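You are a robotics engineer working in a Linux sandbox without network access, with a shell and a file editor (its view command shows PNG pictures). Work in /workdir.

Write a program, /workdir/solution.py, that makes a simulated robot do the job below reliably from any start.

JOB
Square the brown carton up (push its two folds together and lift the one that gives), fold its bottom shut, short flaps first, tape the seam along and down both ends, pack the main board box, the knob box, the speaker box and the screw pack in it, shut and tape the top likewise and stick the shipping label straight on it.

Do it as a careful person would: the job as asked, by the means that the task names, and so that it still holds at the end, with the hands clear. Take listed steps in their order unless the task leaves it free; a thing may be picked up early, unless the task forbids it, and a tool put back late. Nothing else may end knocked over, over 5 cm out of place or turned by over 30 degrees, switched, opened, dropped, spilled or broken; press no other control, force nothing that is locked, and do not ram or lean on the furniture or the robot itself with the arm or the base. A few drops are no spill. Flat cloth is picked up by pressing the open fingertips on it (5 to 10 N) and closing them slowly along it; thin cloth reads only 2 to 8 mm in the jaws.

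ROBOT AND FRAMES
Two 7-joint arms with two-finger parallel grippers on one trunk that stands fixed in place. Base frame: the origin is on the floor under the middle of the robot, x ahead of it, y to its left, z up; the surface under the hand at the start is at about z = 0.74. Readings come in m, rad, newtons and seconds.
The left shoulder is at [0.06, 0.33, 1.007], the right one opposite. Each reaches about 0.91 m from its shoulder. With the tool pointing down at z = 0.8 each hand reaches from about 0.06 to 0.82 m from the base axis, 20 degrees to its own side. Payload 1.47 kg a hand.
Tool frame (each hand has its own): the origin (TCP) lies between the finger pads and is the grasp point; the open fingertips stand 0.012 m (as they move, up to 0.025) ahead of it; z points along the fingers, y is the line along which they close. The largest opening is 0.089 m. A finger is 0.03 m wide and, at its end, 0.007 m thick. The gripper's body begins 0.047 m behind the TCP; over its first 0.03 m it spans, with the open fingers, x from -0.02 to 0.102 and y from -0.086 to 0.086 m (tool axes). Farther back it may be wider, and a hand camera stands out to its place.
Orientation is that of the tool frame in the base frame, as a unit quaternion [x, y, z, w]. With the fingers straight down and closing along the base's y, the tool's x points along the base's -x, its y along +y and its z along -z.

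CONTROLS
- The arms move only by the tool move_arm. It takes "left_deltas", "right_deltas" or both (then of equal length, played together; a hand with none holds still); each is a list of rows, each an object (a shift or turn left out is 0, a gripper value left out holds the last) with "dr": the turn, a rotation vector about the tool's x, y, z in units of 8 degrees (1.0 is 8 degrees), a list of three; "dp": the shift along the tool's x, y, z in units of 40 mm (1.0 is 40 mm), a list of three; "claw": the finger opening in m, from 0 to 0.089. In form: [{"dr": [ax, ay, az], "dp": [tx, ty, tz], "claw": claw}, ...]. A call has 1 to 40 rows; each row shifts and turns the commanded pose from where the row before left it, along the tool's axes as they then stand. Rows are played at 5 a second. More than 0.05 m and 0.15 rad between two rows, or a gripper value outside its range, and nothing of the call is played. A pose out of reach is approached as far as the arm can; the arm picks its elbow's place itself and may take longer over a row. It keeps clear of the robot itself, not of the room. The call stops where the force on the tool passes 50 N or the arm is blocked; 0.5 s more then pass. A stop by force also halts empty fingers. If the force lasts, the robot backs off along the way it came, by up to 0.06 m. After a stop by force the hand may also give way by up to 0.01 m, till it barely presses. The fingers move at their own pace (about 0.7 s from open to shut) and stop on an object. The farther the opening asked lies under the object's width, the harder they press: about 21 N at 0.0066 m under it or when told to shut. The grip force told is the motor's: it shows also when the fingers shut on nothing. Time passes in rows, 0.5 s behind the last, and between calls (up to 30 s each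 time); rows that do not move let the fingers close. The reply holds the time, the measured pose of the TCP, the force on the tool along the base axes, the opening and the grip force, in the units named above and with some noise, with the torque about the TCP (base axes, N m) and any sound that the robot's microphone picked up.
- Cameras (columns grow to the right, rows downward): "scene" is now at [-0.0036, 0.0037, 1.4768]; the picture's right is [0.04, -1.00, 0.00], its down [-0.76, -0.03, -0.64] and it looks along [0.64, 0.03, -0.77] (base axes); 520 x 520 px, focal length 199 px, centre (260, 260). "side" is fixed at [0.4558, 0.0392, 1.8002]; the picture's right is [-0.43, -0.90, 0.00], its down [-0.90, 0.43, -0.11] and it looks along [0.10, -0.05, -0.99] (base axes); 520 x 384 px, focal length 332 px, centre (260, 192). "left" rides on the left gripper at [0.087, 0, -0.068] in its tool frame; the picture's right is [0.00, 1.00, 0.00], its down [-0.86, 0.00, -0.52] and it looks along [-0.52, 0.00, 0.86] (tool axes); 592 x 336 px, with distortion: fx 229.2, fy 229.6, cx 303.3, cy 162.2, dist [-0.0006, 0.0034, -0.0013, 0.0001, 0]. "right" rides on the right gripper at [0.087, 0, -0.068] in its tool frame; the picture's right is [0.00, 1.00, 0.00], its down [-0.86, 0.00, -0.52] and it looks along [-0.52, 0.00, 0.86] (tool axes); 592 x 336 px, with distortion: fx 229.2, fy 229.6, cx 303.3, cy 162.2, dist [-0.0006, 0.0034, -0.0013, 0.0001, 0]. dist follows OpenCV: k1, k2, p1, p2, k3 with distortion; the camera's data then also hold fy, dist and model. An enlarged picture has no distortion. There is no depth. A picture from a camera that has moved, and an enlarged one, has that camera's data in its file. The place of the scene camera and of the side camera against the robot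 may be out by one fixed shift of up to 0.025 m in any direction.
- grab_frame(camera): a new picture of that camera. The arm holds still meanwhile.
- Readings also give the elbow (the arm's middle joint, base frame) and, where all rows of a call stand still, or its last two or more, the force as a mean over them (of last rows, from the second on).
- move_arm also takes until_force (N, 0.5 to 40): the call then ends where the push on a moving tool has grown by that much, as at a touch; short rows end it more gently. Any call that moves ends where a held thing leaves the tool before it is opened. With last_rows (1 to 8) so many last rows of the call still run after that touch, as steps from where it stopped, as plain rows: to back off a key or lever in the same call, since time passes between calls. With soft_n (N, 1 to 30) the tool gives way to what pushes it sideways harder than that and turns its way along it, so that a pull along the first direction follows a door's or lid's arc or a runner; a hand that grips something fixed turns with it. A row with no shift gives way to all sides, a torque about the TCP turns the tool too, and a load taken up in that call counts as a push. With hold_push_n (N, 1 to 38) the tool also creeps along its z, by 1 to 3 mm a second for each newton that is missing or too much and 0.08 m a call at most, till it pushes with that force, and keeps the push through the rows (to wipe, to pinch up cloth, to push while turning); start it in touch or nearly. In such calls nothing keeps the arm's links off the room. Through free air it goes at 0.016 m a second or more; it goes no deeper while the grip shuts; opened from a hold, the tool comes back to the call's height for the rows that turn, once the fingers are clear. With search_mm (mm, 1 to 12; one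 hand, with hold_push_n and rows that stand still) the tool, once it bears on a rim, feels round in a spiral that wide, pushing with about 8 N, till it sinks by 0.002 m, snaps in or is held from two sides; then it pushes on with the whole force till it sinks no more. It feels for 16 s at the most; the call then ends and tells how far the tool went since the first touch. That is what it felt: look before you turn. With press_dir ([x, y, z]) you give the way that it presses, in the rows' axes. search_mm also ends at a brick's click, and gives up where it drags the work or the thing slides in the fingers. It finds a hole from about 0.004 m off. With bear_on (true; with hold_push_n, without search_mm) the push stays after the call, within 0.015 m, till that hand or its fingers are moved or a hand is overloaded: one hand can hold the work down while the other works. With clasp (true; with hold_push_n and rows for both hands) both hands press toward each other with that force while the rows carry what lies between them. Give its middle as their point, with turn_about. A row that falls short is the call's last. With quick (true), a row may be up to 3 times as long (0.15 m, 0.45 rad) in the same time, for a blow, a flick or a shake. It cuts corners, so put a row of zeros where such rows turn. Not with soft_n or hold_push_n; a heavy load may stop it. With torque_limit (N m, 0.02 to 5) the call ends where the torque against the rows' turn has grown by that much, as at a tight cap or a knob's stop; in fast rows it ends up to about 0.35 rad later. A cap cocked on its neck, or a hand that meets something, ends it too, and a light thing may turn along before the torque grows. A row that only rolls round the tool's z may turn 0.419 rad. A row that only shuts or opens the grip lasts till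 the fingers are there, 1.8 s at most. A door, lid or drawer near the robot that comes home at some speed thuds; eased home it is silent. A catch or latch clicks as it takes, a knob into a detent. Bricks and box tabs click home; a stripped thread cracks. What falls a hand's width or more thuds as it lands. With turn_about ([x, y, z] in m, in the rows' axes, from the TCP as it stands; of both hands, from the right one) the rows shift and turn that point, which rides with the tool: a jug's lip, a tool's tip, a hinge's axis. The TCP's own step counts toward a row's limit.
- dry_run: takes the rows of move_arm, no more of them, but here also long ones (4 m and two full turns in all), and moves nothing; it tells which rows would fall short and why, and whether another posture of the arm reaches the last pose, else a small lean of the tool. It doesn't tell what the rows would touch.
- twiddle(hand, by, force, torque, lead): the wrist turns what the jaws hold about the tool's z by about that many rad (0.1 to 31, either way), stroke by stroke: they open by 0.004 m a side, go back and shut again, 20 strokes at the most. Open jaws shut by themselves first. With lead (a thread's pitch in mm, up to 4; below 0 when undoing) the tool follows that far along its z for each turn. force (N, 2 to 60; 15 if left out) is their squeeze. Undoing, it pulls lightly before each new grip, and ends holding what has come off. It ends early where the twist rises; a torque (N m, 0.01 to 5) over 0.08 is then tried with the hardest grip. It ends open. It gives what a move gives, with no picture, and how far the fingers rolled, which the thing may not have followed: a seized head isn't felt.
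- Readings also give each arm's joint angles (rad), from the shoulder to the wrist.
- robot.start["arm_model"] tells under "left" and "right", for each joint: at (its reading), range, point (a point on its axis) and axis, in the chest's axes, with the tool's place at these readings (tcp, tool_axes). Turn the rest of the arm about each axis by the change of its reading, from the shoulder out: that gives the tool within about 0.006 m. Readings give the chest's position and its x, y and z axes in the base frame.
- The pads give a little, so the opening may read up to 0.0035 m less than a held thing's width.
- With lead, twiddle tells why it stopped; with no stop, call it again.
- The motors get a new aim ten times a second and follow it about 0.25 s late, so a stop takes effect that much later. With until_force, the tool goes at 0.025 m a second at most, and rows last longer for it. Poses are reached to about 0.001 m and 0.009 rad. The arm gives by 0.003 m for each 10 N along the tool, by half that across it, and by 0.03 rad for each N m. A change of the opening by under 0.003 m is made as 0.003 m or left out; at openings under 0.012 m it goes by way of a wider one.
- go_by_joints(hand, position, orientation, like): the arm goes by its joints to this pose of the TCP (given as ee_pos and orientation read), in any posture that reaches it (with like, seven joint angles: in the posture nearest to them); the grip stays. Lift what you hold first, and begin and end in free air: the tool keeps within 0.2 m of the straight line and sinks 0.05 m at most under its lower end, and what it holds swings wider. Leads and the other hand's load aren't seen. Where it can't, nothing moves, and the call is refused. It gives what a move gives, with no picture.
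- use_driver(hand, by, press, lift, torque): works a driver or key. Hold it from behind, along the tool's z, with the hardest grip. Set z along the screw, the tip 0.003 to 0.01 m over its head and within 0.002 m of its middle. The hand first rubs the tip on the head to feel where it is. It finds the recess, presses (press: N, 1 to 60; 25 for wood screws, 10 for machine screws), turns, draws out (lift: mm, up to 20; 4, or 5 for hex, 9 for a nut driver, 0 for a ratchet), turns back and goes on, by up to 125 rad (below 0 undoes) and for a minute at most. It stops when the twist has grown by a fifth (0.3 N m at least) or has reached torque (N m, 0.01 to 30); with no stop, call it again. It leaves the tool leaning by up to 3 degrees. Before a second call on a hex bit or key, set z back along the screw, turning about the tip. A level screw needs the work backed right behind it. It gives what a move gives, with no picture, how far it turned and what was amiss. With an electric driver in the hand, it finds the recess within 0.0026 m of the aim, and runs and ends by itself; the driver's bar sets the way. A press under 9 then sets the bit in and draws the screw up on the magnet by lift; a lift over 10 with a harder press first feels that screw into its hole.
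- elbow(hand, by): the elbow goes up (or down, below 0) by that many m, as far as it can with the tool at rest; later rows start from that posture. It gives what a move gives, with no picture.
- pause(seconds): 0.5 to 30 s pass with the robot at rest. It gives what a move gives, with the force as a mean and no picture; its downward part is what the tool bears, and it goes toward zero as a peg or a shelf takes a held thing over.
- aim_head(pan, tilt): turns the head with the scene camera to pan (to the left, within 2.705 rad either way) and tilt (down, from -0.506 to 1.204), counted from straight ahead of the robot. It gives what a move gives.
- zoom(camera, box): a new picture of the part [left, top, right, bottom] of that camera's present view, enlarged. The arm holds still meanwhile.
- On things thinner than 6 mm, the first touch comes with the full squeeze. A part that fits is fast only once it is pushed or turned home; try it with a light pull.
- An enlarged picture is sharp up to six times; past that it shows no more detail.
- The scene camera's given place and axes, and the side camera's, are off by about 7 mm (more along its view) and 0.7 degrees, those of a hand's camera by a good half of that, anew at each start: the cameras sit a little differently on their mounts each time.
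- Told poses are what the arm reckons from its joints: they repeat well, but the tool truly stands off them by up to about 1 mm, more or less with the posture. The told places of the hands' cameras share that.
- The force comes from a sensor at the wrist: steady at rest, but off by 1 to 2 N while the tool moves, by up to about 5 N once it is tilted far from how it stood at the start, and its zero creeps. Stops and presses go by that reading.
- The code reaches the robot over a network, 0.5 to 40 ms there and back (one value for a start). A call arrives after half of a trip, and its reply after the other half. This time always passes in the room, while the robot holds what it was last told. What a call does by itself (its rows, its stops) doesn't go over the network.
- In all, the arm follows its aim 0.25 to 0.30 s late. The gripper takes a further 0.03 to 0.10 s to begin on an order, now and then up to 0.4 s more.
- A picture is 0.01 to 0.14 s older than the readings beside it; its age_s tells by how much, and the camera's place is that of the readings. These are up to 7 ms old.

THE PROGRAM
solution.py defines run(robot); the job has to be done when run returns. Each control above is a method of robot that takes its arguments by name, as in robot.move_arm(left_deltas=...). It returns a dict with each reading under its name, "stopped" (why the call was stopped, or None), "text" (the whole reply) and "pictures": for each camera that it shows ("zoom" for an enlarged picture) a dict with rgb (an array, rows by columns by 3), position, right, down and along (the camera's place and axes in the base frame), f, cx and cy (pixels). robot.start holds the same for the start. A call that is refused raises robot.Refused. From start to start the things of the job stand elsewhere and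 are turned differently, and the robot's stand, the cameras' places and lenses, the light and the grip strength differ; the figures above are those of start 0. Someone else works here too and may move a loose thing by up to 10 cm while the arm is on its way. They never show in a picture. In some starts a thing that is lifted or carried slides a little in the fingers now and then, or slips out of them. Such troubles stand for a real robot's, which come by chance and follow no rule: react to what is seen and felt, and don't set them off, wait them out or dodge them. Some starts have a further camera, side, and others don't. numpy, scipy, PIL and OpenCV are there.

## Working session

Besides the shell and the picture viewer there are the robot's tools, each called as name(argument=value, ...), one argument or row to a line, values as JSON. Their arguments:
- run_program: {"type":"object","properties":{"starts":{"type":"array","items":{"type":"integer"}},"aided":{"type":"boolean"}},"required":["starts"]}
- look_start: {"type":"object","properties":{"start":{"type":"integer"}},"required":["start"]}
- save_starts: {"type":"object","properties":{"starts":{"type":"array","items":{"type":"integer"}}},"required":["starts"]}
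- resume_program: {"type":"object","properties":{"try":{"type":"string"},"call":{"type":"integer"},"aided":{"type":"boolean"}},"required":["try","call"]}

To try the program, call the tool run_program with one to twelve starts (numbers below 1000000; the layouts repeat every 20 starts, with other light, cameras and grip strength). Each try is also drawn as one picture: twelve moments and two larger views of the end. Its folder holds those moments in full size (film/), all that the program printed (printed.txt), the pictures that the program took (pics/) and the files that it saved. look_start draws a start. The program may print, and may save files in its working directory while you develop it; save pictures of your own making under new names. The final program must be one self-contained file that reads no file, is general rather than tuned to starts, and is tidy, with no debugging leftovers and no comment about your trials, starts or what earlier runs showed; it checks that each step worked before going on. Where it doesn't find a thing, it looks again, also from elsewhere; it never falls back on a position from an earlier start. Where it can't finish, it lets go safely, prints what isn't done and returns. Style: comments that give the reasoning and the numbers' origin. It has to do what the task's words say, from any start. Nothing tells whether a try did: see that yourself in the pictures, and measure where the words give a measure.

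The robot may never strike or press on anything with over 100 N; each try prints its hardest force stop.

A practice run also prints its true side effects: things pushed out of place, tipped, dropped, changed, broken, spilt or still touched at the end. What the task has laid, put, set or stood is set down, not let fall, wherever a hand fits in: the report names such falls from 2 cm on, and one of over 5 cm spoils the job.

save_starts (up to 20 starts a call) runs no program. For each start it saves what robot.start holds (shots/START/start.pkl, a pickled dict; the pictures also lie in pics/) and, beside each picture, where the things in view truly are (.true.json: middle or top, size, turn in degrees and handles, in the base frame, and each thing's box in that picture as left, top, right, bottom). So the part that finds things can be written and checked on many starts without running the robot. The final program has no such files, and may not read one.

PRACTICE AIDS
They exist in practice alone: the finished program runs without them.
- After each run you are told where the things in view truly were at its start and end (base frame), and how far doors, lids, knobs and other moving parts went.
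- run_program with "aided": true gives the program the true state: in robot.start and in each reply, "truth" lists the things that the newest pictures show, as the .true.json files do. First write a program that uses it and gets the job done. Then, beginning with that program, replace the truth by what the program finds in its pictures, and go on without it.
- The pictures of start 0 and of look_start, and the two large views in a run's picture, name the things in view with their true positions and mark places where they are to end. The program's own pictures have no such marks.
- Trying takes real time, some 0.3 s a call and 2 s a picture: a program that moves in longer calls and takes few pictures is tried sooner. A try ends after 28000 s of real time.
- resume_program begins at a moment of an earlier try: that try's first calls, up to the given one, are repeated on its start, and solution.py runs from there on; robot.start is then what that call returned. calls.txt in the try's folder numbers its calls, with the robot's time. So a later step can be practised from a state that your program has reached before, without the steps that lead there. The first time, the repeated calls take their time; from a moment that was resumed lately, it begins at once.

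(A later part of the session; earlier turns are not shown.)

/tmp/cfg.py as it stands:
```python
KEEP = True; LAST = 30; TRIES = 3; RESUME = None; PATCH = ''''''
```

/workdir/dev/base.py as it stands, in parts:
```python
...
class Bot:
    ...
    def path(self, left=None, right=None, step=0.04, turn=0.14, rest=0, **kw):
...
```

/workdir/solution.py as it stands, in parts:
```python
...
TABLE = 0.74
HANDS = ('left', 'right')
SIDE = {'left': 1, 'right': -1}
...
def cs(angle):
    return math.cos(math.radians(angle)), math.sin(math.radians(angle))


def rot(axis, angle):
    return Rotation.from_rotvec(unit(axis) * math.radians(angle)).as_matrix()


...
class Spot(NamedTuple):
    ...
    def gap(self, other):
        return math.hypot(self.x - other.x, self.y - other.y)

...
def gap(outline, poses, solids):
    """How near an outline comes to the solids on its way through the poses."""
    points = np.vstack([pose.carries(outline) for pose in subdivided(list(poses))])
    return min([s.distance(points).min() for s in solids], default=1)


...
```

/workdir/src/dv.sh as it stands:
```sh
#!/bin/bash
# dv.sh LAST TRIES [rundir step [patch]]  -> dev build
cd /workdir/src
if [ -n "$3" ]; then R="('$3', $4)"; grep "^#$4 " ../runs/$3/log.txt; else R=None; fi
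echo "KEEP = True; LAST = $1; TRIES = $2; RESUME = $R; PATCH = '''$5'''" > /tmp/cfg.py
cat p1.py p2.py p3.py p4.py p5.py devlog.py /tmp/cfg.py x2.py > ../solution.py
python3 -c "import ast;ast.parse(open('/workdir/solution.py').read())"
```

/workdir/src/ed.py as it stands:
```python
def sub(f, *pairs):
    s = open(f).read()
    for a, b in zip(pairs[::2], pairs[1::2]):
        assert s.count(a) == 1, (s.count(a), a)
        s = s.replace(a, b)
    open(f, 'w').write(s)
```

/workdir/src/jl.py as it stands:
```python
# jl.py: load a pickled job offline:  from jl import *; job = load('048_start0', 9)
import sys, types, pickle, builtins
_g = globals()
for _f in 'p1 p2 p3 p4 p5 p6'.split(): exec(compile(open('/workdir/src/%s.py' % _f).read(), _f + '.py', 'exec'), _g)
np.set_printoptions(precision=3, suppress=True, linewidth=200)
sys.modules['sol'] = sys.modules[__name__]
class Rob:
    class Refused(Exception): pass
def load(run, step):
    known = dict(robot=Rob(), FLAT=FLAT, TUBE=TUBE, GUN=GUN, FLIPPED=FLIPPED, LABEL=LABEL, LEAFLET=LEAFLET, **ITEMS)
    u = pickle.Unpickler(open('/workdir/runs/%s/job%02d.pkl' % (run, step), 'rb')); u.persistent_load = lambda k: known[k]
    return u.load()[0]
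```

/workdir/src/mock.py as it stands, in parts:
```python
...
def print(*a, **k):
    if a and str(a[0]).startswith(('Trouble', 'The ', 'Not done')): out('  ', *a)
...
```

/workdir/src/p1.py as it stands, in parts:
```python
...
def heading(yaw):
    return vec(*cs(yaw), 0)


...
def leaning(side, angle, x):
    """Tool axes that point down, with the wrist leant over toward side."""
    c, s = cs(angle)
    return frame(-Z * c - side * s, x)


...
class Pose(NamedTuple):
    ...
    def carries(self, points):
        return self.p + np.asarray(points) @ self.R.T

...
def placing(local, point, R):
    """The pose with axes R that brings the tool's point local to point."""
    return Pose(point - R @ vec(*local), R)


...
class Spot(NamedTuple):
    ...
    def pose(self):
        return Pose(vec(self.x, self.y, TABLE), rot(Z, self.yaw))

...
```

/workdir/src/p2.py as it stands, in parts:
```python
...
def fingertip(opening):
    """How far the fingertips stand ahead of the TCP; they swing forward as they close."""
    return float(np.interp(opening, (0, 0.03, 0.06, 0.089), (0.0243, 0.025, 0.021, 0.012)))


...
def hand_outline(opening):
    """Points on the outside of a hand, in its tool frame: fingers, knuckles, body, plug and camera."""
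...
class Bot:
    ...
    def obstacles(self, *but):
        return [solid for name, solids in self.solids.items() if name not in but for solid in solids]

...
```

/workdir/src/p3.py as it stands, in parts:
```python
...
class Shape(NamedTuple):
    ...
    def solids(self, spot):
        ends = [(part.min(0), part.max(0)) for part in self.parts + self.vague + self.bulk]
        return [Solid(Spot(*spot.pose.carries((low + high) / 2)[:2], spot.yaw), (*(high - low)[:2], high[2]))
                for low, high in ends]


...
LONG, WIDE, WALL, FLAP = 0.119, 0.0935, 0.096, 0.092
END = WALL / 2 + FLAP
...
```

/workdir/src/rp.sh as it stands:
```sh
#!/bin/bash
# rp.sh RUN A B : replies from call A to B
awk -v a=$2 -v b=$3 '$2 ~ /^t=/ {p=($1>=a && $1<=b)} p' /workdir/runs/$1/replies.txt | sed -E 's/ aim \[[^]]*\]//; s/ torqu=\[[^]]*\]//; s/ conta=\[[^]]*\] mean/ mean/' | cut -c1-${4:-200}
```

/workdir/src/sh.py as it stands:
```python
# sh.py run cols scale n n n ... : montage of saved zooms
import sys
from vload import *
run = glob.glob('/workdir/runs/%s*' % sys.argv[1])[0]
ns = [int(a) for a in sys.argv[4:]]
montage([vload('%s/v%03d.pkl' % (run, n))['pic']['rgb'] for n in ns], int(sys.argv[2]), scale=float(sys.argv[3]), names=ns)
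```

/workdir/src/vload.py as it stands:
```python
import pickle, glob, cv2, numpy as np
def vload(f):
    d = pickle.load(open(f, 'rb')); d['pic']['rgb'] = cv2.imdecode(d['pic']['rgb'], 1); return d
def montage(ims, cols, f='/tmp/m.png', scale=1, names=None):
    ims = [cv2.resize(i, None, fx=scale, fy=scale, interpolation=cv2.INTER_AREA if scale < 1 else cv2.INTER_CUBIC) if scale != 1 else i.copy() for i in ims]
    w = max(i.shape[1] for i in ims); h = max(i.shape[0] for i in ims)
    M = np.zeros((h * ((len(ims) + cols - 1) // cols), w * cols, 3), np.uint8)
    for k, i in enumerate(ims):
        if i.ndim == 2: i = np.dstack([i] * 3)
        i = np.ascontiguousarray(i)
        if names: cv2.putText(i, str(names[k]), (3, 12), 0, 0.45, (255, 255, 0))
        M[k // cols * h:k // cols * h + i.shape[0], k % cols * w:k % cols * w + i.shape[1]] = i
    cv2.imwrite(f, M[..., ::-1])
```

```bash
cd /workdir/src; cat > /tmp/t.py <<'E'
import sys; sys.path.insert(0,'/workdir/src')
from jl import *
for run in ('048_start0','048_start3','048_start7','048_start9','048_start15','048_start19','048_start4','048_start17'):
    job = load(run, 3)
    start = job.scene.spots['carton']; middle = start.pose.carries((0,0,WIDE))
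    res=[]
    for roll in (-45,-30,-20):
        def hold(hand, share, lift, out):
            m, (c, s) = heading(start.yaw + (job.across.yaw - start.yaw) * share), cs(90 * share)
            centre = middle + (job.across.pose.p - middle) * share
            centre[2] = TABLE + lift + WIDE * c + (END - 0.001) * s
            R = rot(m, 90 * share + roll) @ leaning(SIDE[hand] * m, 50, SIDE[hand] * m)
            return placing((-0.015, 0, fingertip(0.06)), centre + SIDE[hand] * m * (LONG + out), R)
        for h in HANDS:
            poses=[hold(h,0,0.12,0.045),hold(h,0,0,0.015),hold(h,0,0,0)]
            res.append((roll,h,round(gap(hand_outline(0.06),poses,job.bot.obstacles('carton')),3), round(min(p.carries(hand_outline(0.06))[:,2].min() for p in poses)-TABLE,3)))
    print(run, np.round(start,2), np.round(job.scene.spots['gun'],2), res)
E
python3 /tmp/t.py; grep -n "rot(m, 90" p5_v3.py
```

```text
048_start0 [ 0.57 -0.28 99.47] [ 0.68 -0.52 31.61] [(-45, 'left', np.float64(0.063), np.float64(0.044)), (-45, 'right', np.float64(0.017), np.float64(0.044)), (-30, 'left', np.float64(0.063), np.float64(0.055)), (-30, 'right', np.float64(0.014), np.float64(0.055)), (-20, 'left', np.float64(0.064), np.float64(0.058)), (-20, 'right', np.float64(0.014), np.float64(0.058))]
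048_start3 [ 0.52 -0.21 93.96] [ 0.51 -0.55 23.95] [(-45, 'left', np.float64(0.068), np.float64(0.044)), (-45, 'right', np.float64(0.004), np.float64(0.044)), (-30, 'left', np.float64(0.07), np.float64(0.055)), (-30, 'right', np.float64(0.001), np.float64(0.055)), (-20, 'left', np.float64(0.068), np.float64(0.058)), (-20, 'right', np.float64(0.001), np.float64(0.058))]
048_start7 [ 0.63 -0.28 92.42] [  0.66  -0.58 -11.32] [(-45, 'left', np.float64(0.025), np.float64(0.044)), (-45, 'right', np.float64(0.004), np.float64(0.044)), (-30, 'left', np.float64(0.027), np.float64(0.055)), (-30, 'right', np.float64(0.003), np.float64(0.055)), (-20, 'left', np.float64(0.03), np.float64(0.058)), (-20, 'right', np.float64(0.006), np.float64(0.058))]
048_start9 [  0.5   -0.29 104.05] [ 0.59 -0.52 18.32] [(-45, 'left', np.float64(0.045), np.float64(0.044)), (-45, 'right', np.float64(0.004), np.float64(0.044)), (-30, 'left', np.float64(0.043), np.float64(0.055)), (-30, 'right', np.float64(0.008), np.float64(0.055)), (-20, 'left', np.float64(0.043), np.float64(0.058)), (-20, 'right', np.float64(0.009), np.float64(0.058))]
048_start15 [ 0.34 -0.21 89.22] [ 0.46 -0.55  3.78] [(-45, 'left', np.float64(0.089), np.float64(0.044)), (-45, 'right', np.float64(0.044), np.float64(0.044)), (-30, 'left', np.float64(0.088), np.float64(0.055)), (-30, 'right', np.float64(0.044), np.float64(0.055)), (-20, 'left', np.float64(0.088), np.float64(0.058)), (-20, 'right', np.float64(0.044), np.float64(0.058))]
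048_start19 [  0.56  -0.13 112.59] [ 0.58 -0.44  0.52] [(-45, 'left', np.float64(0.054), np.float64(0.044)), (-45, 'right', np.float64(0.006), np.float64(0.044)), (-30, 'left', np.float64(0.053), np.float64(0.055)), (-30, 'right', np.float64(0.001), np.float64(0.055)), (-20, 'left', np.float64(0.055), np.float64(0.058)), (-20, 'right', np.float64(0.001), np.float64(0.058))]
048_start4 [ 0.61 -0.24 88.59] [ 0.64 -0.54  9.67] [(-45, 'left', np.float64(0.054), np.float64(0.044)), (-45, 'right', np.float64(0.004), np.float64(0.044)), (-30, 'left', np.float64(0.056), np.float64(0.055)), (-30, 'right', np.float64(0.003), np.float64(0.055)), (-20, 'left', np.float64(0.056), np.float64(0.058)), (-20, 'right', np.float64(0.009), np.float64(0.058))]
048_start17 [ 0.56 -0.34 88.55] [ 0.59 -0.64  9.62] [(-45, 'left', np.float64(0.053), np.float64(0.044)), (-45, 'right', np.float64(0.004), np.float64(0.044)), (-30, 'left', np.float64(0.055), np.float64(0.055)), (-30, 'right', np.float64(0.004), np.float64(0.055)), (-20, 'left', np.float64(0.058), np.float64(0.058)), (-20, 'right', np.float64(0.009), np.float64(0.058))]
404:            R = rot(m, 90 * share - 50) @ leaning(SIDE[hand] * m, 50, SIDE[hand] * m)
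```

```bash
cd /workdir/src; cat x2.py; grep -n -E "^#|TROUB|slip|thud" ../runs/048_start9/log.txt | cut -c1-220 | head -30; ls ../runs/048_start9 | grep -v '^v' | head -40
```

```text
# ---- dev tail: state is pickled before every step; RESUME = (run dir, step number)
import types, sys, io
_m = types.ModuleType('sol'); _m.__dict__.update(globals()); sys.modules['sol'] = _m
for _c in (Pose, Spot, Solid, Shape, Rim, Arm, Bot, View, Scene, Job, Edges, Hold): _c.__module__ = 'sol'
def _known(robot): return dict(robot=robot, FLAT=FLAT, TUBE=TUBE, GUN=GUN, FLIPPED=FLIPPED, LABEL=LABEL, LEAFLET=LEAFLET, **ITEMS)
def save_job(job, f):
    known = {id(v): k for k, v in _known(job.bot.robot).items()}
    for v in job.scene.whole.values(): v.colours = None
    job.bot.last = {k: v for k, v in job.bot.last.items() if k != 'pictures'}
    p = pickle.Pickler(open(f, 'wb')); p.persistent_id = lambda o: known.get(id(o)); p.dump((job, _Log.n, _Log.truth))
def load_job(robot, f):
    u = pickle.Unpickler(open(f, 'rb')); u.persistent_load = lambda k: _known(robot)[k]
    old, _Log.n, _Log.truth = u.load()
    return old
def run(robot):
    _Log.keep = KEEP; first = 0
    if RESUME:
        first = RESUME[1]; job = load_job(robot, '/workdir/runs/%s/job%02d.pkl' % RESUME)
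        exec(PATCH)
    else:
        job = Job(robot)
    steps = job.steps()
    try:
        for done, (what, step) in list(enumerate(steps))[first:LAST]:
            save_job(job, 'job%02d.pkl' % done)
            print('#%d %s: call %d t=%.0f cpu=%.0f' % (done, what, _Log.n, job.bot.last['clock'], time.process_time()))
            for _ in range(TRIES):
                try:
                    step(); break
                except (Stuck, robot.Refused) as trouble:
                    fr = [f for f in traceback.extract_tb(sys.exc_info()[2])]
                    print('TROUBLE call', _Log.n, trouble, '/'.join(f.name for f in fr))
                    if TRIES > 1: job.let_go(keep=('label',))
            else:
                print('GAVE UP'); break
        else:
            save_job(job, 'job%02d.pkl' % (done + 1))
    except Exception:
        print(traceback.format_exc())
    print('END call %d t=%.0f cpu=%.0f' % (_Log.n, job.bot.last['clock'], time.process_time()), state(_Log.truth))
1:#0 find the things: call 0 t=0 cpu=1
25:#1 make room: call 38 t=40 cpu=9
34:#2 square the carton up: call 46 t=40 cpu=13
49:#3 stand it on its head: call 71 t=110 cpu=18
53:#4 fold the short flaps of the bottom in: call 88 t=142 cpu=22
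57:#5 fold one long flap of the bottom in: call 97 t=171 cpu=23
61:#6 turn the seam of the bottom toward the robot: call 115 t=209 cpu=26
64:#7 fold the other long flap of the bottom in: call 126 t=232 cpu=28
69:#8 tape the bottom: call 137 t=266 cpu=30
83:TROUBLE call 161 the gun slipped out of the fingers run/tape/run_gun/move/play/call/call
96:TROUBLE call 199 the gun is not to be seen run/tape/locate/expect
107:TROUBLE call 235 the gun is not to be seen run/tape/locate/expect
calls.txt
film
film.png
job00.pkl
job01.pkl
job02.pkl
job03.pkl
job04.pkl
job05.pkl
job06.pkl
job07.pkl
job08.pkl
log.txt
pics
printed.txt
replies.txt
solution.py
```

```bash
cd /workdir/src; sed -n 69,100p ../runs/048_start9/log.txt | cut -c1-220; ./rp.sh 048_start9 158 170 220; sed -n 158,170p ../runs/048_start9/calls.txt | cut -c1-150
```

```text
#8 tape the bottom: call 137 t=266 cpu=30
  look 139 carton scene [  0.503  -0.205 178.635] 0.92 err 2.6 -1.5 -1.4 ([0.499, -0.295, 0.879], 0.0, 90) bbf=53.2 btf=1.4 bw=92.1 fbf=52.3 lbf=88.9 ltf=-0.0 lw=87.9 rbf=89.0 rw=87.9
  look 140 gun scene [ 0.586 -0.524 18.323] 0.97  
   joints 141 left [ 0.8  0.8  0.5  0.7 -0.4  1.7 -2.1] t=278
seam -0.005096551724138032
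  look 146 carton scene [  0.502  -0.205 178.478] 0.78 err 2.3 -0.3 -1.5 ([0.499, -0.297, 0.879], 0.0, 90) bbf=90.2 btf=0.3 bw=92.1 fbf=90.1 ftf=1.9 lbf=89.9 ltf=-0.0 lw=87.9 rbf=89.9
  look 151 gun right [ 0.588 -0.523 18.098] 0.78 err -1.8 -1.5 -0.9 
    held 155 gun [ 1.7 16.8 29.3] tilt 1 0 yaw 1
    held 156 gun [ 1.1 17.3 29.6] tilt 90 91 yaw 0
    held 157 gun [ 0.9 17.4 29.7] tilt 90 90 yaw -0
    held 158 gun [ 4.9 17.8 28. ] tilt 91 90 yaw 7
    held 159 gun [ 4.9 17.9 28. ] tilt 91 90 yaw 7
    held 160 gun [ 4.9 17.9 28. ] tilt 91 90 yaw 7
in hand (array([ 4.1, -1.2,  1.7]), array([ 0.1,  1.6, -0.8])) 0.807909604519774 0.005841673226565415
TROUBLE call 161 the gun slipped out of the fingers run/tape/run_gun/move/play/call/call
   !! call 164 move_arm ['stopped in row 1 (left hand): the held thing left the tool; the commanded pose is now the measured one']
   joints 165 left [-0.1 -0.5 -0.2  2.1 -0.1  1.5 -0.3] t=323
  look 172 carton scene [  0.523  -0.173 173.154] 0.98 err 0.3 -0.3 -0.8 ([0.514, -0.264, 0.879], -6.0, 90) bbf=52.7 fbf=52.7 ftf=0.3 lbf=87.6 ltf=-0.0 lw=89.9 rbf=87.6
  look 173 gun scene NONE 0.21  
  look 174 gun scene NONE 0.21  
  look 178 gun right NONE 0.43  
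  look 183 gun right NONE 0.00  
  look 188 gun right NONE 0.20  
   joints 190 right [-0.2  0.4  0.5  1.8 -0.4  0.5  0.2] t=359
  look 193 gun right NONE 0.47  
   joints 194 right [-0.1 -0.5 -0.3  2.1 -0.1  1.5 -0.3] t=365
  look 198 gun right NONE 0.35  
TROUBLE call 199 the gun is not to be seen run/tape/locate/expect
  look 204 carton scene [  0.524  -0.121 169.876] 0.96 err 0.6 0.5 -0.1 ([0.507, -0.212, 0.879], -10.0, 90) fbf=52.7 ftf=-0.4 lbf=87.7 lw=90.0
  look 205 gun scene NONE 0.33  
  look 206 gun scene NONE 0.30  
  look 210 gun right NONE 0.42  
158 t=309.6 run/tape/run_gun/move {} 
    right ee_po=[0.6049, -0.3671, 1.2125] mean =[0.12, -0.22, -3.27] gripp=0.0219 joint=[-0.271, 0.553, -0.424, 1.274, 1.63, 2.208, 1.141] g=25.2
159 t=310.6 run/tape/run_gun/gun_has_slid/view {'seconds': 0.5} 
    left ee_po=[0.4278, -0.2045, 0.9444] mean =[-0.85, 0.09, 13.66] gripp=0.0732 joint=[0.634, 0.716, 0.543, 1.178, -0.356, 1.33, -2.021] g=5.1
    right ee_po=[0.6048, -0.3671, 1.2125] mean =[-0.05, -0.13, -3.59] gripp=0.0219 joint=[-0.271, 0.553, -0.424, 1.274, 1.63, 2.208, 1.141] g=25.2
162 t=318.4 <module>/run/let_go/grip {} 
    left ee_po=[0.4276, -0.2036, 0.9401] mean =[-0.62, 0.21, 8.55] gripp=0.084 joint=[0.632, 0.714, 0.539, 1.192, -0.36, 1.319, -2.019] g=3.0
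163 t=319.3 run/let_go/leave/move {} 
    left ee_po=[0.428, -0.2032, 0.9659] conta=[-0.3, 0.0, 3.2] gripp=0.0816 joint=[0.649, 0.719, 0.543, 1.105, -0.351, 1.405, -2.032] g=0.8
164 t=320.1 _run_code/<module>/run/let_go {} stopped in row 1 (left hand): the held thing left the tool; the commanded pose is now the measured one
    left ee_po=[0.4268, -0.2025, 0.9828] conta=[0.3, 0.0, -0.4] gripp=0.0813 joint=[0.661, 0.719, 0.543, 1.052, -0.349, 1.459, -2.037] g=0.1
165 t=323.2 run/let_go/park/reach/transit {'hand': 'left'} 
    left ee_po=[0.3593, 0.4801, 1.0998] conta=[0.1, -0.4, -0.1] gripp=0.0813 joint=[-0.161, -0.492, -0.222, 2.112, -0.106, 1.513, -0.349] g=0.1
166 t=324.6 <module>/run/let_go/grip {} 
    right ee_po=[0.6259, -0.3039, 1.187] mean =[-0.14, -0.01, 0.88] gripp=0.0081 joint=[-0.154, 0.515, -0.386, 1.384, 1.6, 2.07, 1.079] g=0.1
167 t=325.5 run/let_go/leave/move {} 
    right ee_po=[0.625, -0.3338, 1.1868] conta=[-0.2, -0.2, 0.8] gripp=0.0081 joint=[-0.218, 0.564, -0.387, 1.314, 1.607, 2.126, 1.094] g=0.1
168 t=326.3 _run_code/<module>/run/let_go {} 
    right ee_po=[0.6248, -0.3334, 1.1871] mean =[-0.22, -0.07, 0.84] gripp=0.0081 joint=[-0.218, 0.564, -0.387, 1.314, 1.607, 2.126, 1.094] g=0.0
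169 t=330.2 park/reach/transit/move {} 
    right ee_po=[0.3612, -0.4809, 1.0996] conta=[-0.3, 0.4, 0.5] gripp=0.0081 joint=[0.129, -0.532, -0.429, 2.101, -0.215, 1.534, -0.237] g=0.0
170 t=331.0 _run_code/<module>/run/let_go {} 
    left ee_po=[0.361, 0.4799, 1.0997] conta=[0.2, -0.4, 0.1] gripp=0.0813 joint=[-0.161, -0.489, -0.222, 2.108, -0.106, 1.511, -0.349] g=0.1
158 309.6 s move_arm
159 310.6 s pause
160 310.6 s zoom
161 312.4 s move_arm
162 318.4 s move_arm
163 319.3 s move_arm
164 320.1 s move_arm
165 323.2 s go_by_joints
166 324.6 s move_arm
167 325.5 s move_arm
168 326.3 s move_arm
169 330.2 s move_arm
170 331.0 s move_arm
```

```bash
cd /workdir/src; python3 - <<'E'
from ed import sub
sub('p5.py', "leaning(SIDE[hand] * m, 50, SIDE[hand] * m)", "leaning(SIDE[hand] * m, 45, SIDE[hand] * m)")
E
./dv.sh 10 3 048_start9 8 "job.bot.last = robot.start; job.bot.sync(*HANDS); job.gun_home = job.gun_home or job.scene.spots['gun']; job.bot.solids.pop('gun'); job.bot.lost['gun'] = job.bot.pose('right').then(GUN_GRASP.inverse()); _Log.n = 161; job.let_go()"
(OMP_NUM_THREADS=1 nice python3 mock.py 0 1 2 3 4 5 6 7 8 9 10 11 12 13 14 15 16 17 18 19 > /tmp/m1.txt 2>&1 &)
```

```text
#8 tape the bottom: call 137 t=266 cpu=30
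```

resume_program(
  try="048_start9",
  call=161,
  aided=true,
)

```text
start 9: the program ran to its end; ended at 405 s after 65 calls; force stops 0; side effects: none; picture: runs/049_start9/film.png
truly, at the start (base frame, m): brown carton middle [0.461, -0.155, 0.742], turned -74.0 degrees; main board box middle [0.414, 0.068, 0.753], turned -162.0 degrees; brown carton inside top [0.42, -0.167, 0.833], turned -74.0 degrees; knob box middle [0.395, 0.207, 0.754], turned 44.0 degrees; speaker box middle [0.507, 0.119, 0.755], turned 10.0 degrees; screw pack middle [0.62, 0.224, 0.756], turned 134.0 degrees; shipping label middle [0.644, 0.073, 0.815], turned -115.0 degrees; brown carton left bottom flap middle [0.367, -0.156, 0.749], turned to 0.0 degrees (shut 90.0, open 0.0); brown carton front bottom flap middle [0.371, -0.181, 0.742], turned to 0.0 degrees (shut 90.0, open 0.0); brown carton left wall middle [0.454, -0.131, 0.749], turned to 2.0 degrees (shut 90.0, open 0.0); brown carton back bottom flap middle [0.42, -0.354, 0.752], turned to 0.0 degrees (shut 90.0, open 0.0); brown carton back wall middle [0.511, -0.328, 0.752], turned to 178.0 degrees (shut 90.0, open 0.0); brown carton left top flap middle [0.54, -0.106, 0.749], turned to 0.0 degrees (shut 90.0, open 0.0); label feeder middle [0.668, 0.062, 0.777], turned -115.0 degrees; brown carton front top flap middle [0.551, -0.129, 0.742], turned to 0.0 degrees (shut 90.0, open 0.0); brown carton back top flap middle [0.601, -0.302, 0.752], turned to 0.0 degrees (shut 90.0, open 0.0)
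truly, at the end (base frame, m): brown carton middle [0.499, -0.295, 0.879], turned -1.0 degrees; main board box middle [0.414, 0.068, 0.753], turned -162.0 degrees; brown carton inside top [0.5, -0.203, 0.921], turned -1.0 degrees; knob box middle [0.395, 0.207, 0.754], turned 44.0 degrees; speaker box middle [0.507, 0.119, 0.755], turned 10.0 degrees; screw pack middle [0.62, 0.224, 0.756], turned 134.0 degrees; shipping label middle [0.644, 0.073, 0.815], turned -115.0 degrees; brown carton front bottom flap middle [0.499, -0.259, 0.954], turned to 53.2 degrees (shut 90.0, open 0.0); brown carton left bottom flap middle [0.432, -0.204, 0.924], turned to 88.9 degrees (shut 90.0, open 0.0); brown carton left wall middle [0.386, -0.202, 0.879], turned to 88.0 degrees (shut 90.0, open 0.0); brown carton back bottom flap middle [0.507, -0.148, 0.954], turned to 53.2 degrees (shut 90.0, open 0.0); brown carton front top flap middle [0.499, -0.294, 0.785], turned to 1.2 degrees (shut 90.0, open 0.0); brown carton right bottom flap middle [0.574, -0.203, 0.924], turned to 88.9 degrees (shut 90.0, open 0.0); brown carton left top flap middle [0.386, -0.202, 0.789], turned to -0.0 degrees (shut 90.0, open 0.0); brown carton right wall middle [0.62, -0.205, 0.879], turned to 88.0 degrees (shut 90.0, open 0.0)
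truly, parts that move: brown carton left bottom flap turns from 90 (shut) to 0 (open) degrees: 0 at the start, 0 to 111.6 on the way, 88.9 at the end; brown carton front bottom flap turns from 90 (shut) to 0 (open) degrees: 0 at the start, 0 to 90.3 on the way, 53.2 at the end; brown carton left wall turns from 90 (shut) to 0 (open) degrees: 2 at the start, 2 to 135 on the way, 88 at the end; brown carton back bottom flap turns from 90 (shut) to 0 (open) degrees: 0 at the start, 0 to 90.3 on the way, 53.2 at the end; brown carton back wall turns from 90 (shut) to 0 (open) degrees: 178 at the start, 45 to 178 on the way, 92 at the end; brown carton left top flap turns from 90 (shut) to 0 (open) degrees: 0 at the start, 0 to 0 on the way, -0 at the end; brown carton front top flap turns from 90 (shut) to 0 (open) degrees: 0 at the start, 0 to 4.1 on the way, 1.2 at the end; brown carton back top flap turns from 90 (shut) to 0 (open) degrees: 0 at the start, -1.6 to 1.4 on the way, 0.9 at the end
```

```bash
cd /workdir/src; cut -c1-220 ../runs/049_start9/log.txt | head -50
```

```text
   !! call 164 move_arm ['stopped in row 1 (left hand): the held thing left the tool; the commanded pose is now the measured one']
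   joints 166 left [-0.1 -0.5 -0.3  2.1 -0.1  1.5 -0.3] t=325
#8 tape the bottom: call 172 t=333 cpu=1
  look 173 gun scene NONE 0.00  
  look 174 gun scene NONE 0.00  
  look 178 gun right [  0.76   -0.402 -98.537] 0.98  
  look 180 gun scene NONE 0.07  
  look 181 gun scene NONE 0.00  
  look 185 gun right [  0.761  -0.4   -98.68 ] 1.00 err 35.2 -3.6 0.3 
cost [np.float64(9.942774908260612), np.float64(inf), np.float64(inf)] -0.027996092035234385
TROUBLE call 186 there is no room for the hand at the gun run/tape/put_gun/move_gun/expect
  look 191 gun scene NONE 0.20  
  look 192 gun scene NONE 0.00  
  look 196 gun right [  0.761  -0.4   -98.703] 1.00 err 35.1 -3.6 0.3 
  look 198 gun scene NONE 0.18  
  look 199 gun scene NONE 0.00  
  look 203 gun right [  0.761  -0.4   -98.629] 1.00 err 35.1 -3.6 0.4 
cost [np.float64(9.914169593122022), np.float64(inf), np.float64(inf)] -0.027795537736606684
TROUBLE call 204 there is no room for the hand at the gun run/tape/put_gun/move_gun/expect
  look 209 gun scene NONE 0.15  
  look 210 gun scene NONE 0.00  
  look 214 gun right [  0.761  -0.4   -98.714] 1.00 err 35.1 -3.7 0.3 
  look 216 gun scene NONE 0.18  
  look 217 gun scene NONE 0.00  
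  look 221 gun right [  0.761  -0.4   -98.687] 1.00 err 35.2 -3.7 0.3 
cost [np.float64(9.938994403397487), np.float64(inf), np.float64(inf)] -0.027990085489020218
TROUBLE call 222 there is no room for the hand at the gun run/tape/put_gun/move_gun/expect
GAVE UP
END call 226 t=405 cpu=19 ([0.499, -0.295, 0.879], -1.0, 90) bbf=53.2 fbf=53.2 ftf=1.2 lbf=88.9 ltf=-0.0 lw=88.0 rw=88.0
```

View /workdir/runs/049_start9/film.png

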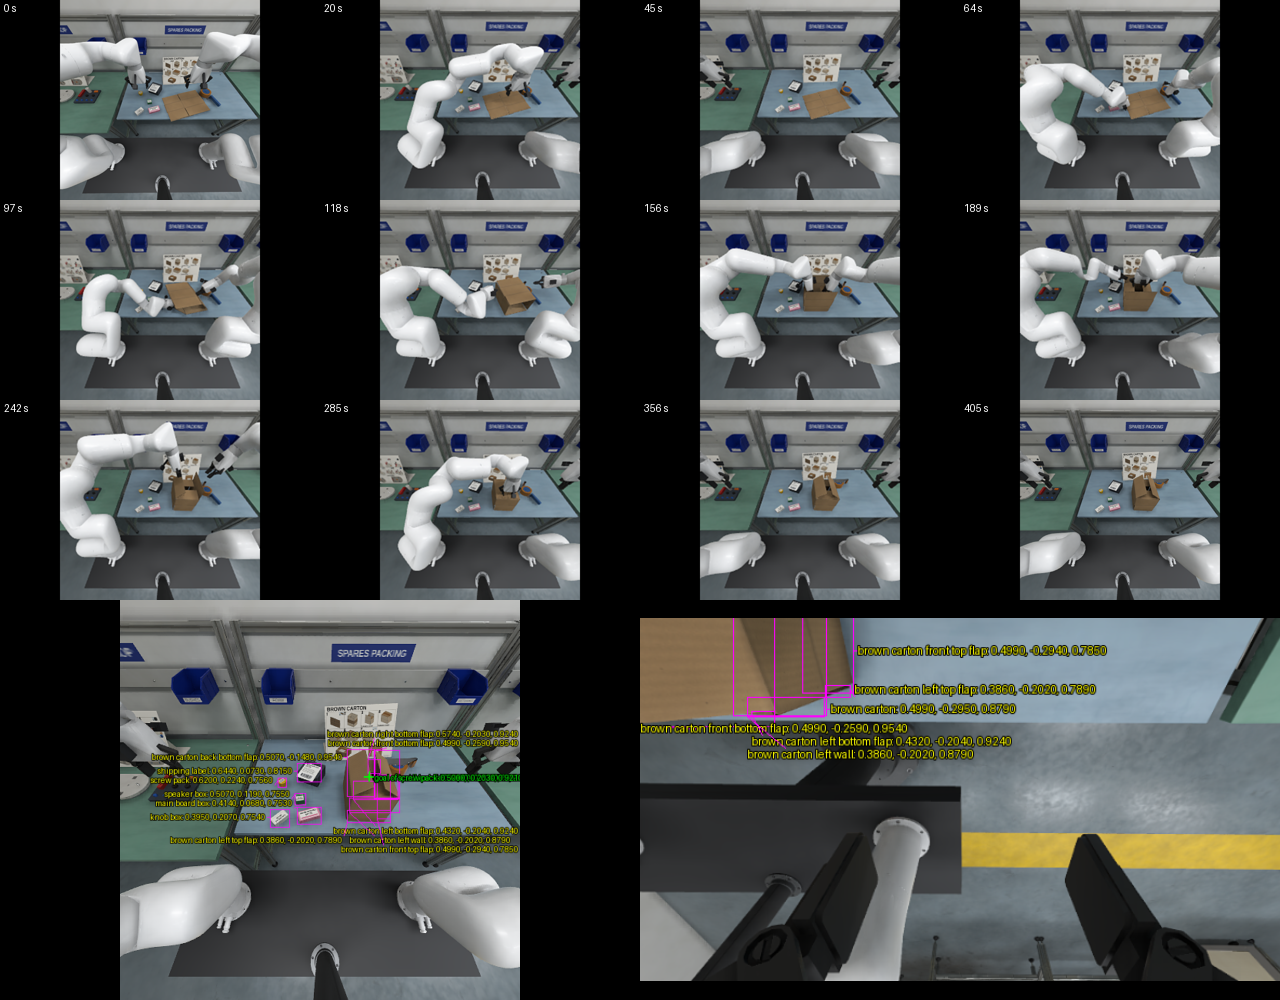

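```bash
cd /workdir/src; python3 sh.py 049_start9 2 1 178 185; cat > /tmp/t.py <<'E'
import sys; sys.path.insert(0,'/workdir/src')
from jl import *
job = load('049_start9', 8)
print(job.scene.spots, job.gun_home, job.gun_rest); print(job.bot.solids['leaflet'])
E
python3 /tmp/t.py
```

```text
{'carton': Spot(x=np.float64(0.5017754731934209), y=np.float64(-0.2013864522953867), yaw=178.6308400452544), 'leaflet': Spot(x=np.float64(0.7885829485384133), y=np.float64(-0.24196064636817174), yaw=1.6037036424717996), 'label': Spot(x=np.float64(0.6499215080015313), y=np.float64(0.07323064273258544), yaw=-25.33726660646262), 'gun': Spot(x=np.float64(0.6335548420946282), y=np.float64(-0.2660006619111497), yaw=-2.5549625919134615), 'main board box': Spot(x=np.float64(0.4178016815322913), y=np.float64(0.07096517715332536), yaw=-72.36623172995128), 'knob box': Spot(x=np.float64(0.4009525569553778), y=np.float64(0.2112416062374193), yaw=-46.090803570031504), 'speaker box': Spot(x=np.float64(0.5130588622916844), y=np.float64(0.12071432476876491), yaw=9.475824819257948), 'screw pack': Spot(x=np.float64(0.6295221946043926), y=np.float64(0.22680776942231431), yaw=-81.09305123585847)} Spot(x=np.float64(0.585774970029489), y=np.float64(-0.5237812614867371), yaw=18.317448158964737) None
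[Solid(spot=Spot(x=np.float64(0.8186611625284241), y=np.float64(-0.2411185399787467), yaw=1.6037036424717996), size=(np.float64(0.06018), np.float64(0.42), np.float64(0.118))), Solid(spot=Spot(x=np.float64(0.883660692761075), y=np.float64(-0.23929873379820946), yaw=1.6037036424717996), size=(np.float64(0.08007000000000003), np.float64(0.42), np.float64(0.265))), Solid(spot=Spot(x=np.float64(0.8900431918081411), y=np.float64(-0.2391200415650264), yaw=1.6037036424717996), size=(np.float64(0.183), np.float64(0.42), np.float64(0.003)))]
```

View /tmp/m.png

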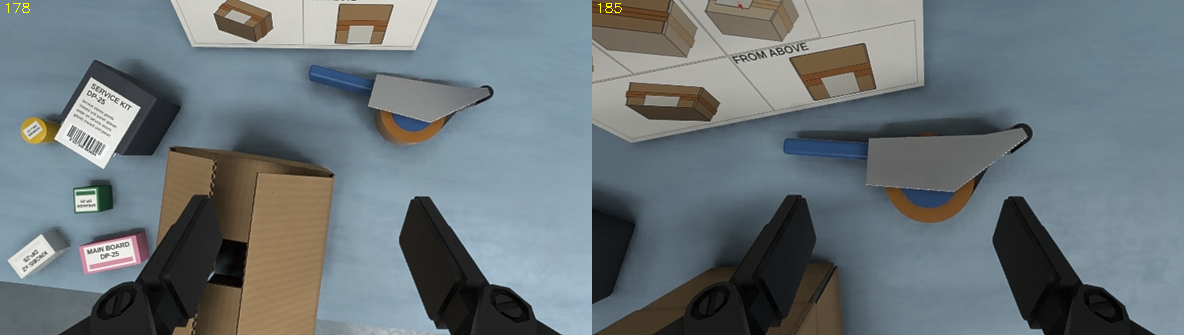

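```bash
cd /workdir/runs; grep -l "slipped" */log.txt | tr '\n' ' '; for f in $(grep -l "slipped" 04[0-8]*/log.txt); do echo "== $f"; grep -B5 "slipped" $f | cut -c1-130; done; cat /tmp/m1.txt | cut -c1-150
```

```text
040_start12/log.txt 045_start5/log.txt 048_start19/log.txt 048_start9/log.txt == 040_start12/log.txt
   joints 155 left [ 0.3  0.7  1.   1.1 -0.5  1.6 -2. ] t=333
seam -0.005596551724137977
  look 160 carton scene [  0.499  -0.154 179.665] 0.77 err 1.3 1.1 -0.3 ([0.498, -0.247, 0.879], 0.0, 90) bbf=90.3 btf=-0.2 bw=91.
  look 165 gun right [ 0.599 -0.574  3.521] 0.85 err -1.3 -0.2 0.5 
   !! call 170 move_arm ['heard: thud', 'stopped in row 4 (right hand): the held thing left the tool; the commanded pose is now th
TROUBLE call 173 the gun slipped out of the fingers run/tape/run_gun/check_hold
== 045_start5/log.txt
  look 45 screw pack scene [  0.459   0.295 -22.416] 1.00 err 10.0 3.2 1.6 
  look 45 screw pack scene [  0.459   0.295 -22.416] 1.00 err 10.0 3.2 1.6 
  look 46 gun scene [ 0.512 -0.503  4.853] 0.97 err -6.0 -0.3 -1.1 
  look 47 gun scene [ 0.512 -0.503  4.858] 0.97 err -6.0 -0.3 -1.1 
  look 52 gun right [ 0.517 -0.505  4.647] 0.92 err -0.8 -2.0 -1.4 
TROUBLE call 56 the gun slipped out of the fingers run/make_room/put_gun/take/move/play/call/call
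== 048_start19/log.txt
  look 255 carton scene [  0.498  -0.168 180.655] 0.94 err -1.9 0.1 0.7 ([0.5, -0.26, 0.79], -180.0, 90) ftf=1.1 rtf=0.0 rw=89.3
  look 264 carton scene [ 0.471 -0.137 90.803] 0.98 err 1.1 -0.4 0.8 ([0.378, -0.137, 0.79], 90.0, 90) btf=0.2 fbf=90.1 ftf=-0.1 l
  look 266 main board box scene [ 0.674  0.336 50.382] 1.00 err -0.9 4.8 0.4 
  look 271 main board box left [ 0.675  0.332 50.334] 1.00 err 0.4 1.4 0.3 
    held 275 main board box [-0.6 -0.4 13.5] tilt 0 0 yaw -0
TROUBLE call 276 the main board box slipped out of the fingers run/<lambda>/pack/move/play/call/call
== 048_start9/log.txt
    held 157 gun [ 0.9 17.4 29.7] tilt 90 90 yaw -0
    held 158 gun [ 4.9 17.8 28. ] tilt 91 90 yaw 7
    held 159 gun [ 4.9 17.9 28. ] tilt 91 90 yaw 7
    held 160 gun [ 4.9 17.9 28. ] tilt 91 90 yaw 7
in hand (array([ 4.1, -1.2,  1.7]), array([ 0.1,  1.6, -0.8])) 0.807909604519774 0.005841673226565415
TROUBLE call 161 the gun slipped out of the fingers run/tape/run_gun/move/play/call/call
== layout 0
   aside screw pack [ 0.81 -0.06 62.  ] -> [  0.56   0.16 180.  ]
   The carton is packed, taped and labelled.
   hand-hand 0.016 fold_last_flap:589
   strain right -2.755 tape:612/run_gun:651
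   hand-hand 0.018 tape:612/run_gun:681/bear:664
   sim 1074 s, 494 calls, 21 jumps, cpu 85
== layout 1
   The carton is packed, taped and labelled.
   hand left main board box -0.001 square_up:382/push_folds:405
   hand-hand 0.016 fold_last_flap:589
   strain right -2.731 tape:612/run_gun:651
   hand-hand 0.018 tape:612/run_gun:681/bear:664
   sim 1033 s, 481 calls, 15 jumps, cpu 61
== layout 2
   aside main board box [  0.47   0.06 110.  ] -> [ 0.46  0.18 90.  ]
   The carton is packed, taped and labelled.
   hand-hand 0.016 fold_last_flap:589
   strain right -2.781 tape:612/run_gun:651
   hand-hand 0.018 tape:612/run_gun:681/bear:664
   limit right 0.075 tape:612/run_gun:691
   sim 1063 s, 494 calls, 21 jumps, cpu 95
== layout 3
   The carton is packed, taped and labelled.
   hand-hand 0.016 fold_last_flap:589
   strain right -2.761 tape:612/run_gun:651
   hand-hand 0.018 tape:612/run_gun:681/bear:664
   limit right 0.075 tape:612/run_gun:691
   load right leaflet -0.000 tape:612/run_gun:673
   strain left -3.242 peel_label:786
   sim 1064 s, 496 calls, 18 jumps, cpu 93
== layout 4
   The carton is packed, taped and labelled.
   hand-hand 0.016 fold_last_flap:589
   strain right -2.725 tape:612/run_gun:651
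   hand-hand 0.018 tape:612/run_gun:681/bear:664
   sim 1035 s, 481 calls, 16 jumps, cpu 86
== layout 5
   The carton is packed, taped and labelled.
   hand left label 0.000 square_up:382/push_folds:409
   hand left main board box -0.001 square_up:382/push_folds:405
   hand-hand 0.016 fold_last_flap:589
   strain right -2.719 tape:612/run_gun:651
   hand-hand 0.018 tape:612/run_gun:681/bear:664
   sim 1059 s, 494 calls, 19 jumps, cpu 81
== layout 6
   aside main board box [  0.56   0.01 -25.  ] -> [ 0.48  0.2  90.  ]
   aside knob box [  0.41  -0.02 266.  ] -> [ 0.56  0.28 90.  ]
   The carton is packed, taped and labelled.
   hand-hand 0.016 fold_last_flap:589
   strain right -2.720 tape:612/run_gun:651
   hand-hand 0.018 tape:612/run_gun:681/bear:664
   sim 1091 s, 507 calls, 16 jumps, cpu 109
== layout 7
   aside speaker box [  0.62   0.04 267.  ] -> [0.5  0.28 0.  ]
```

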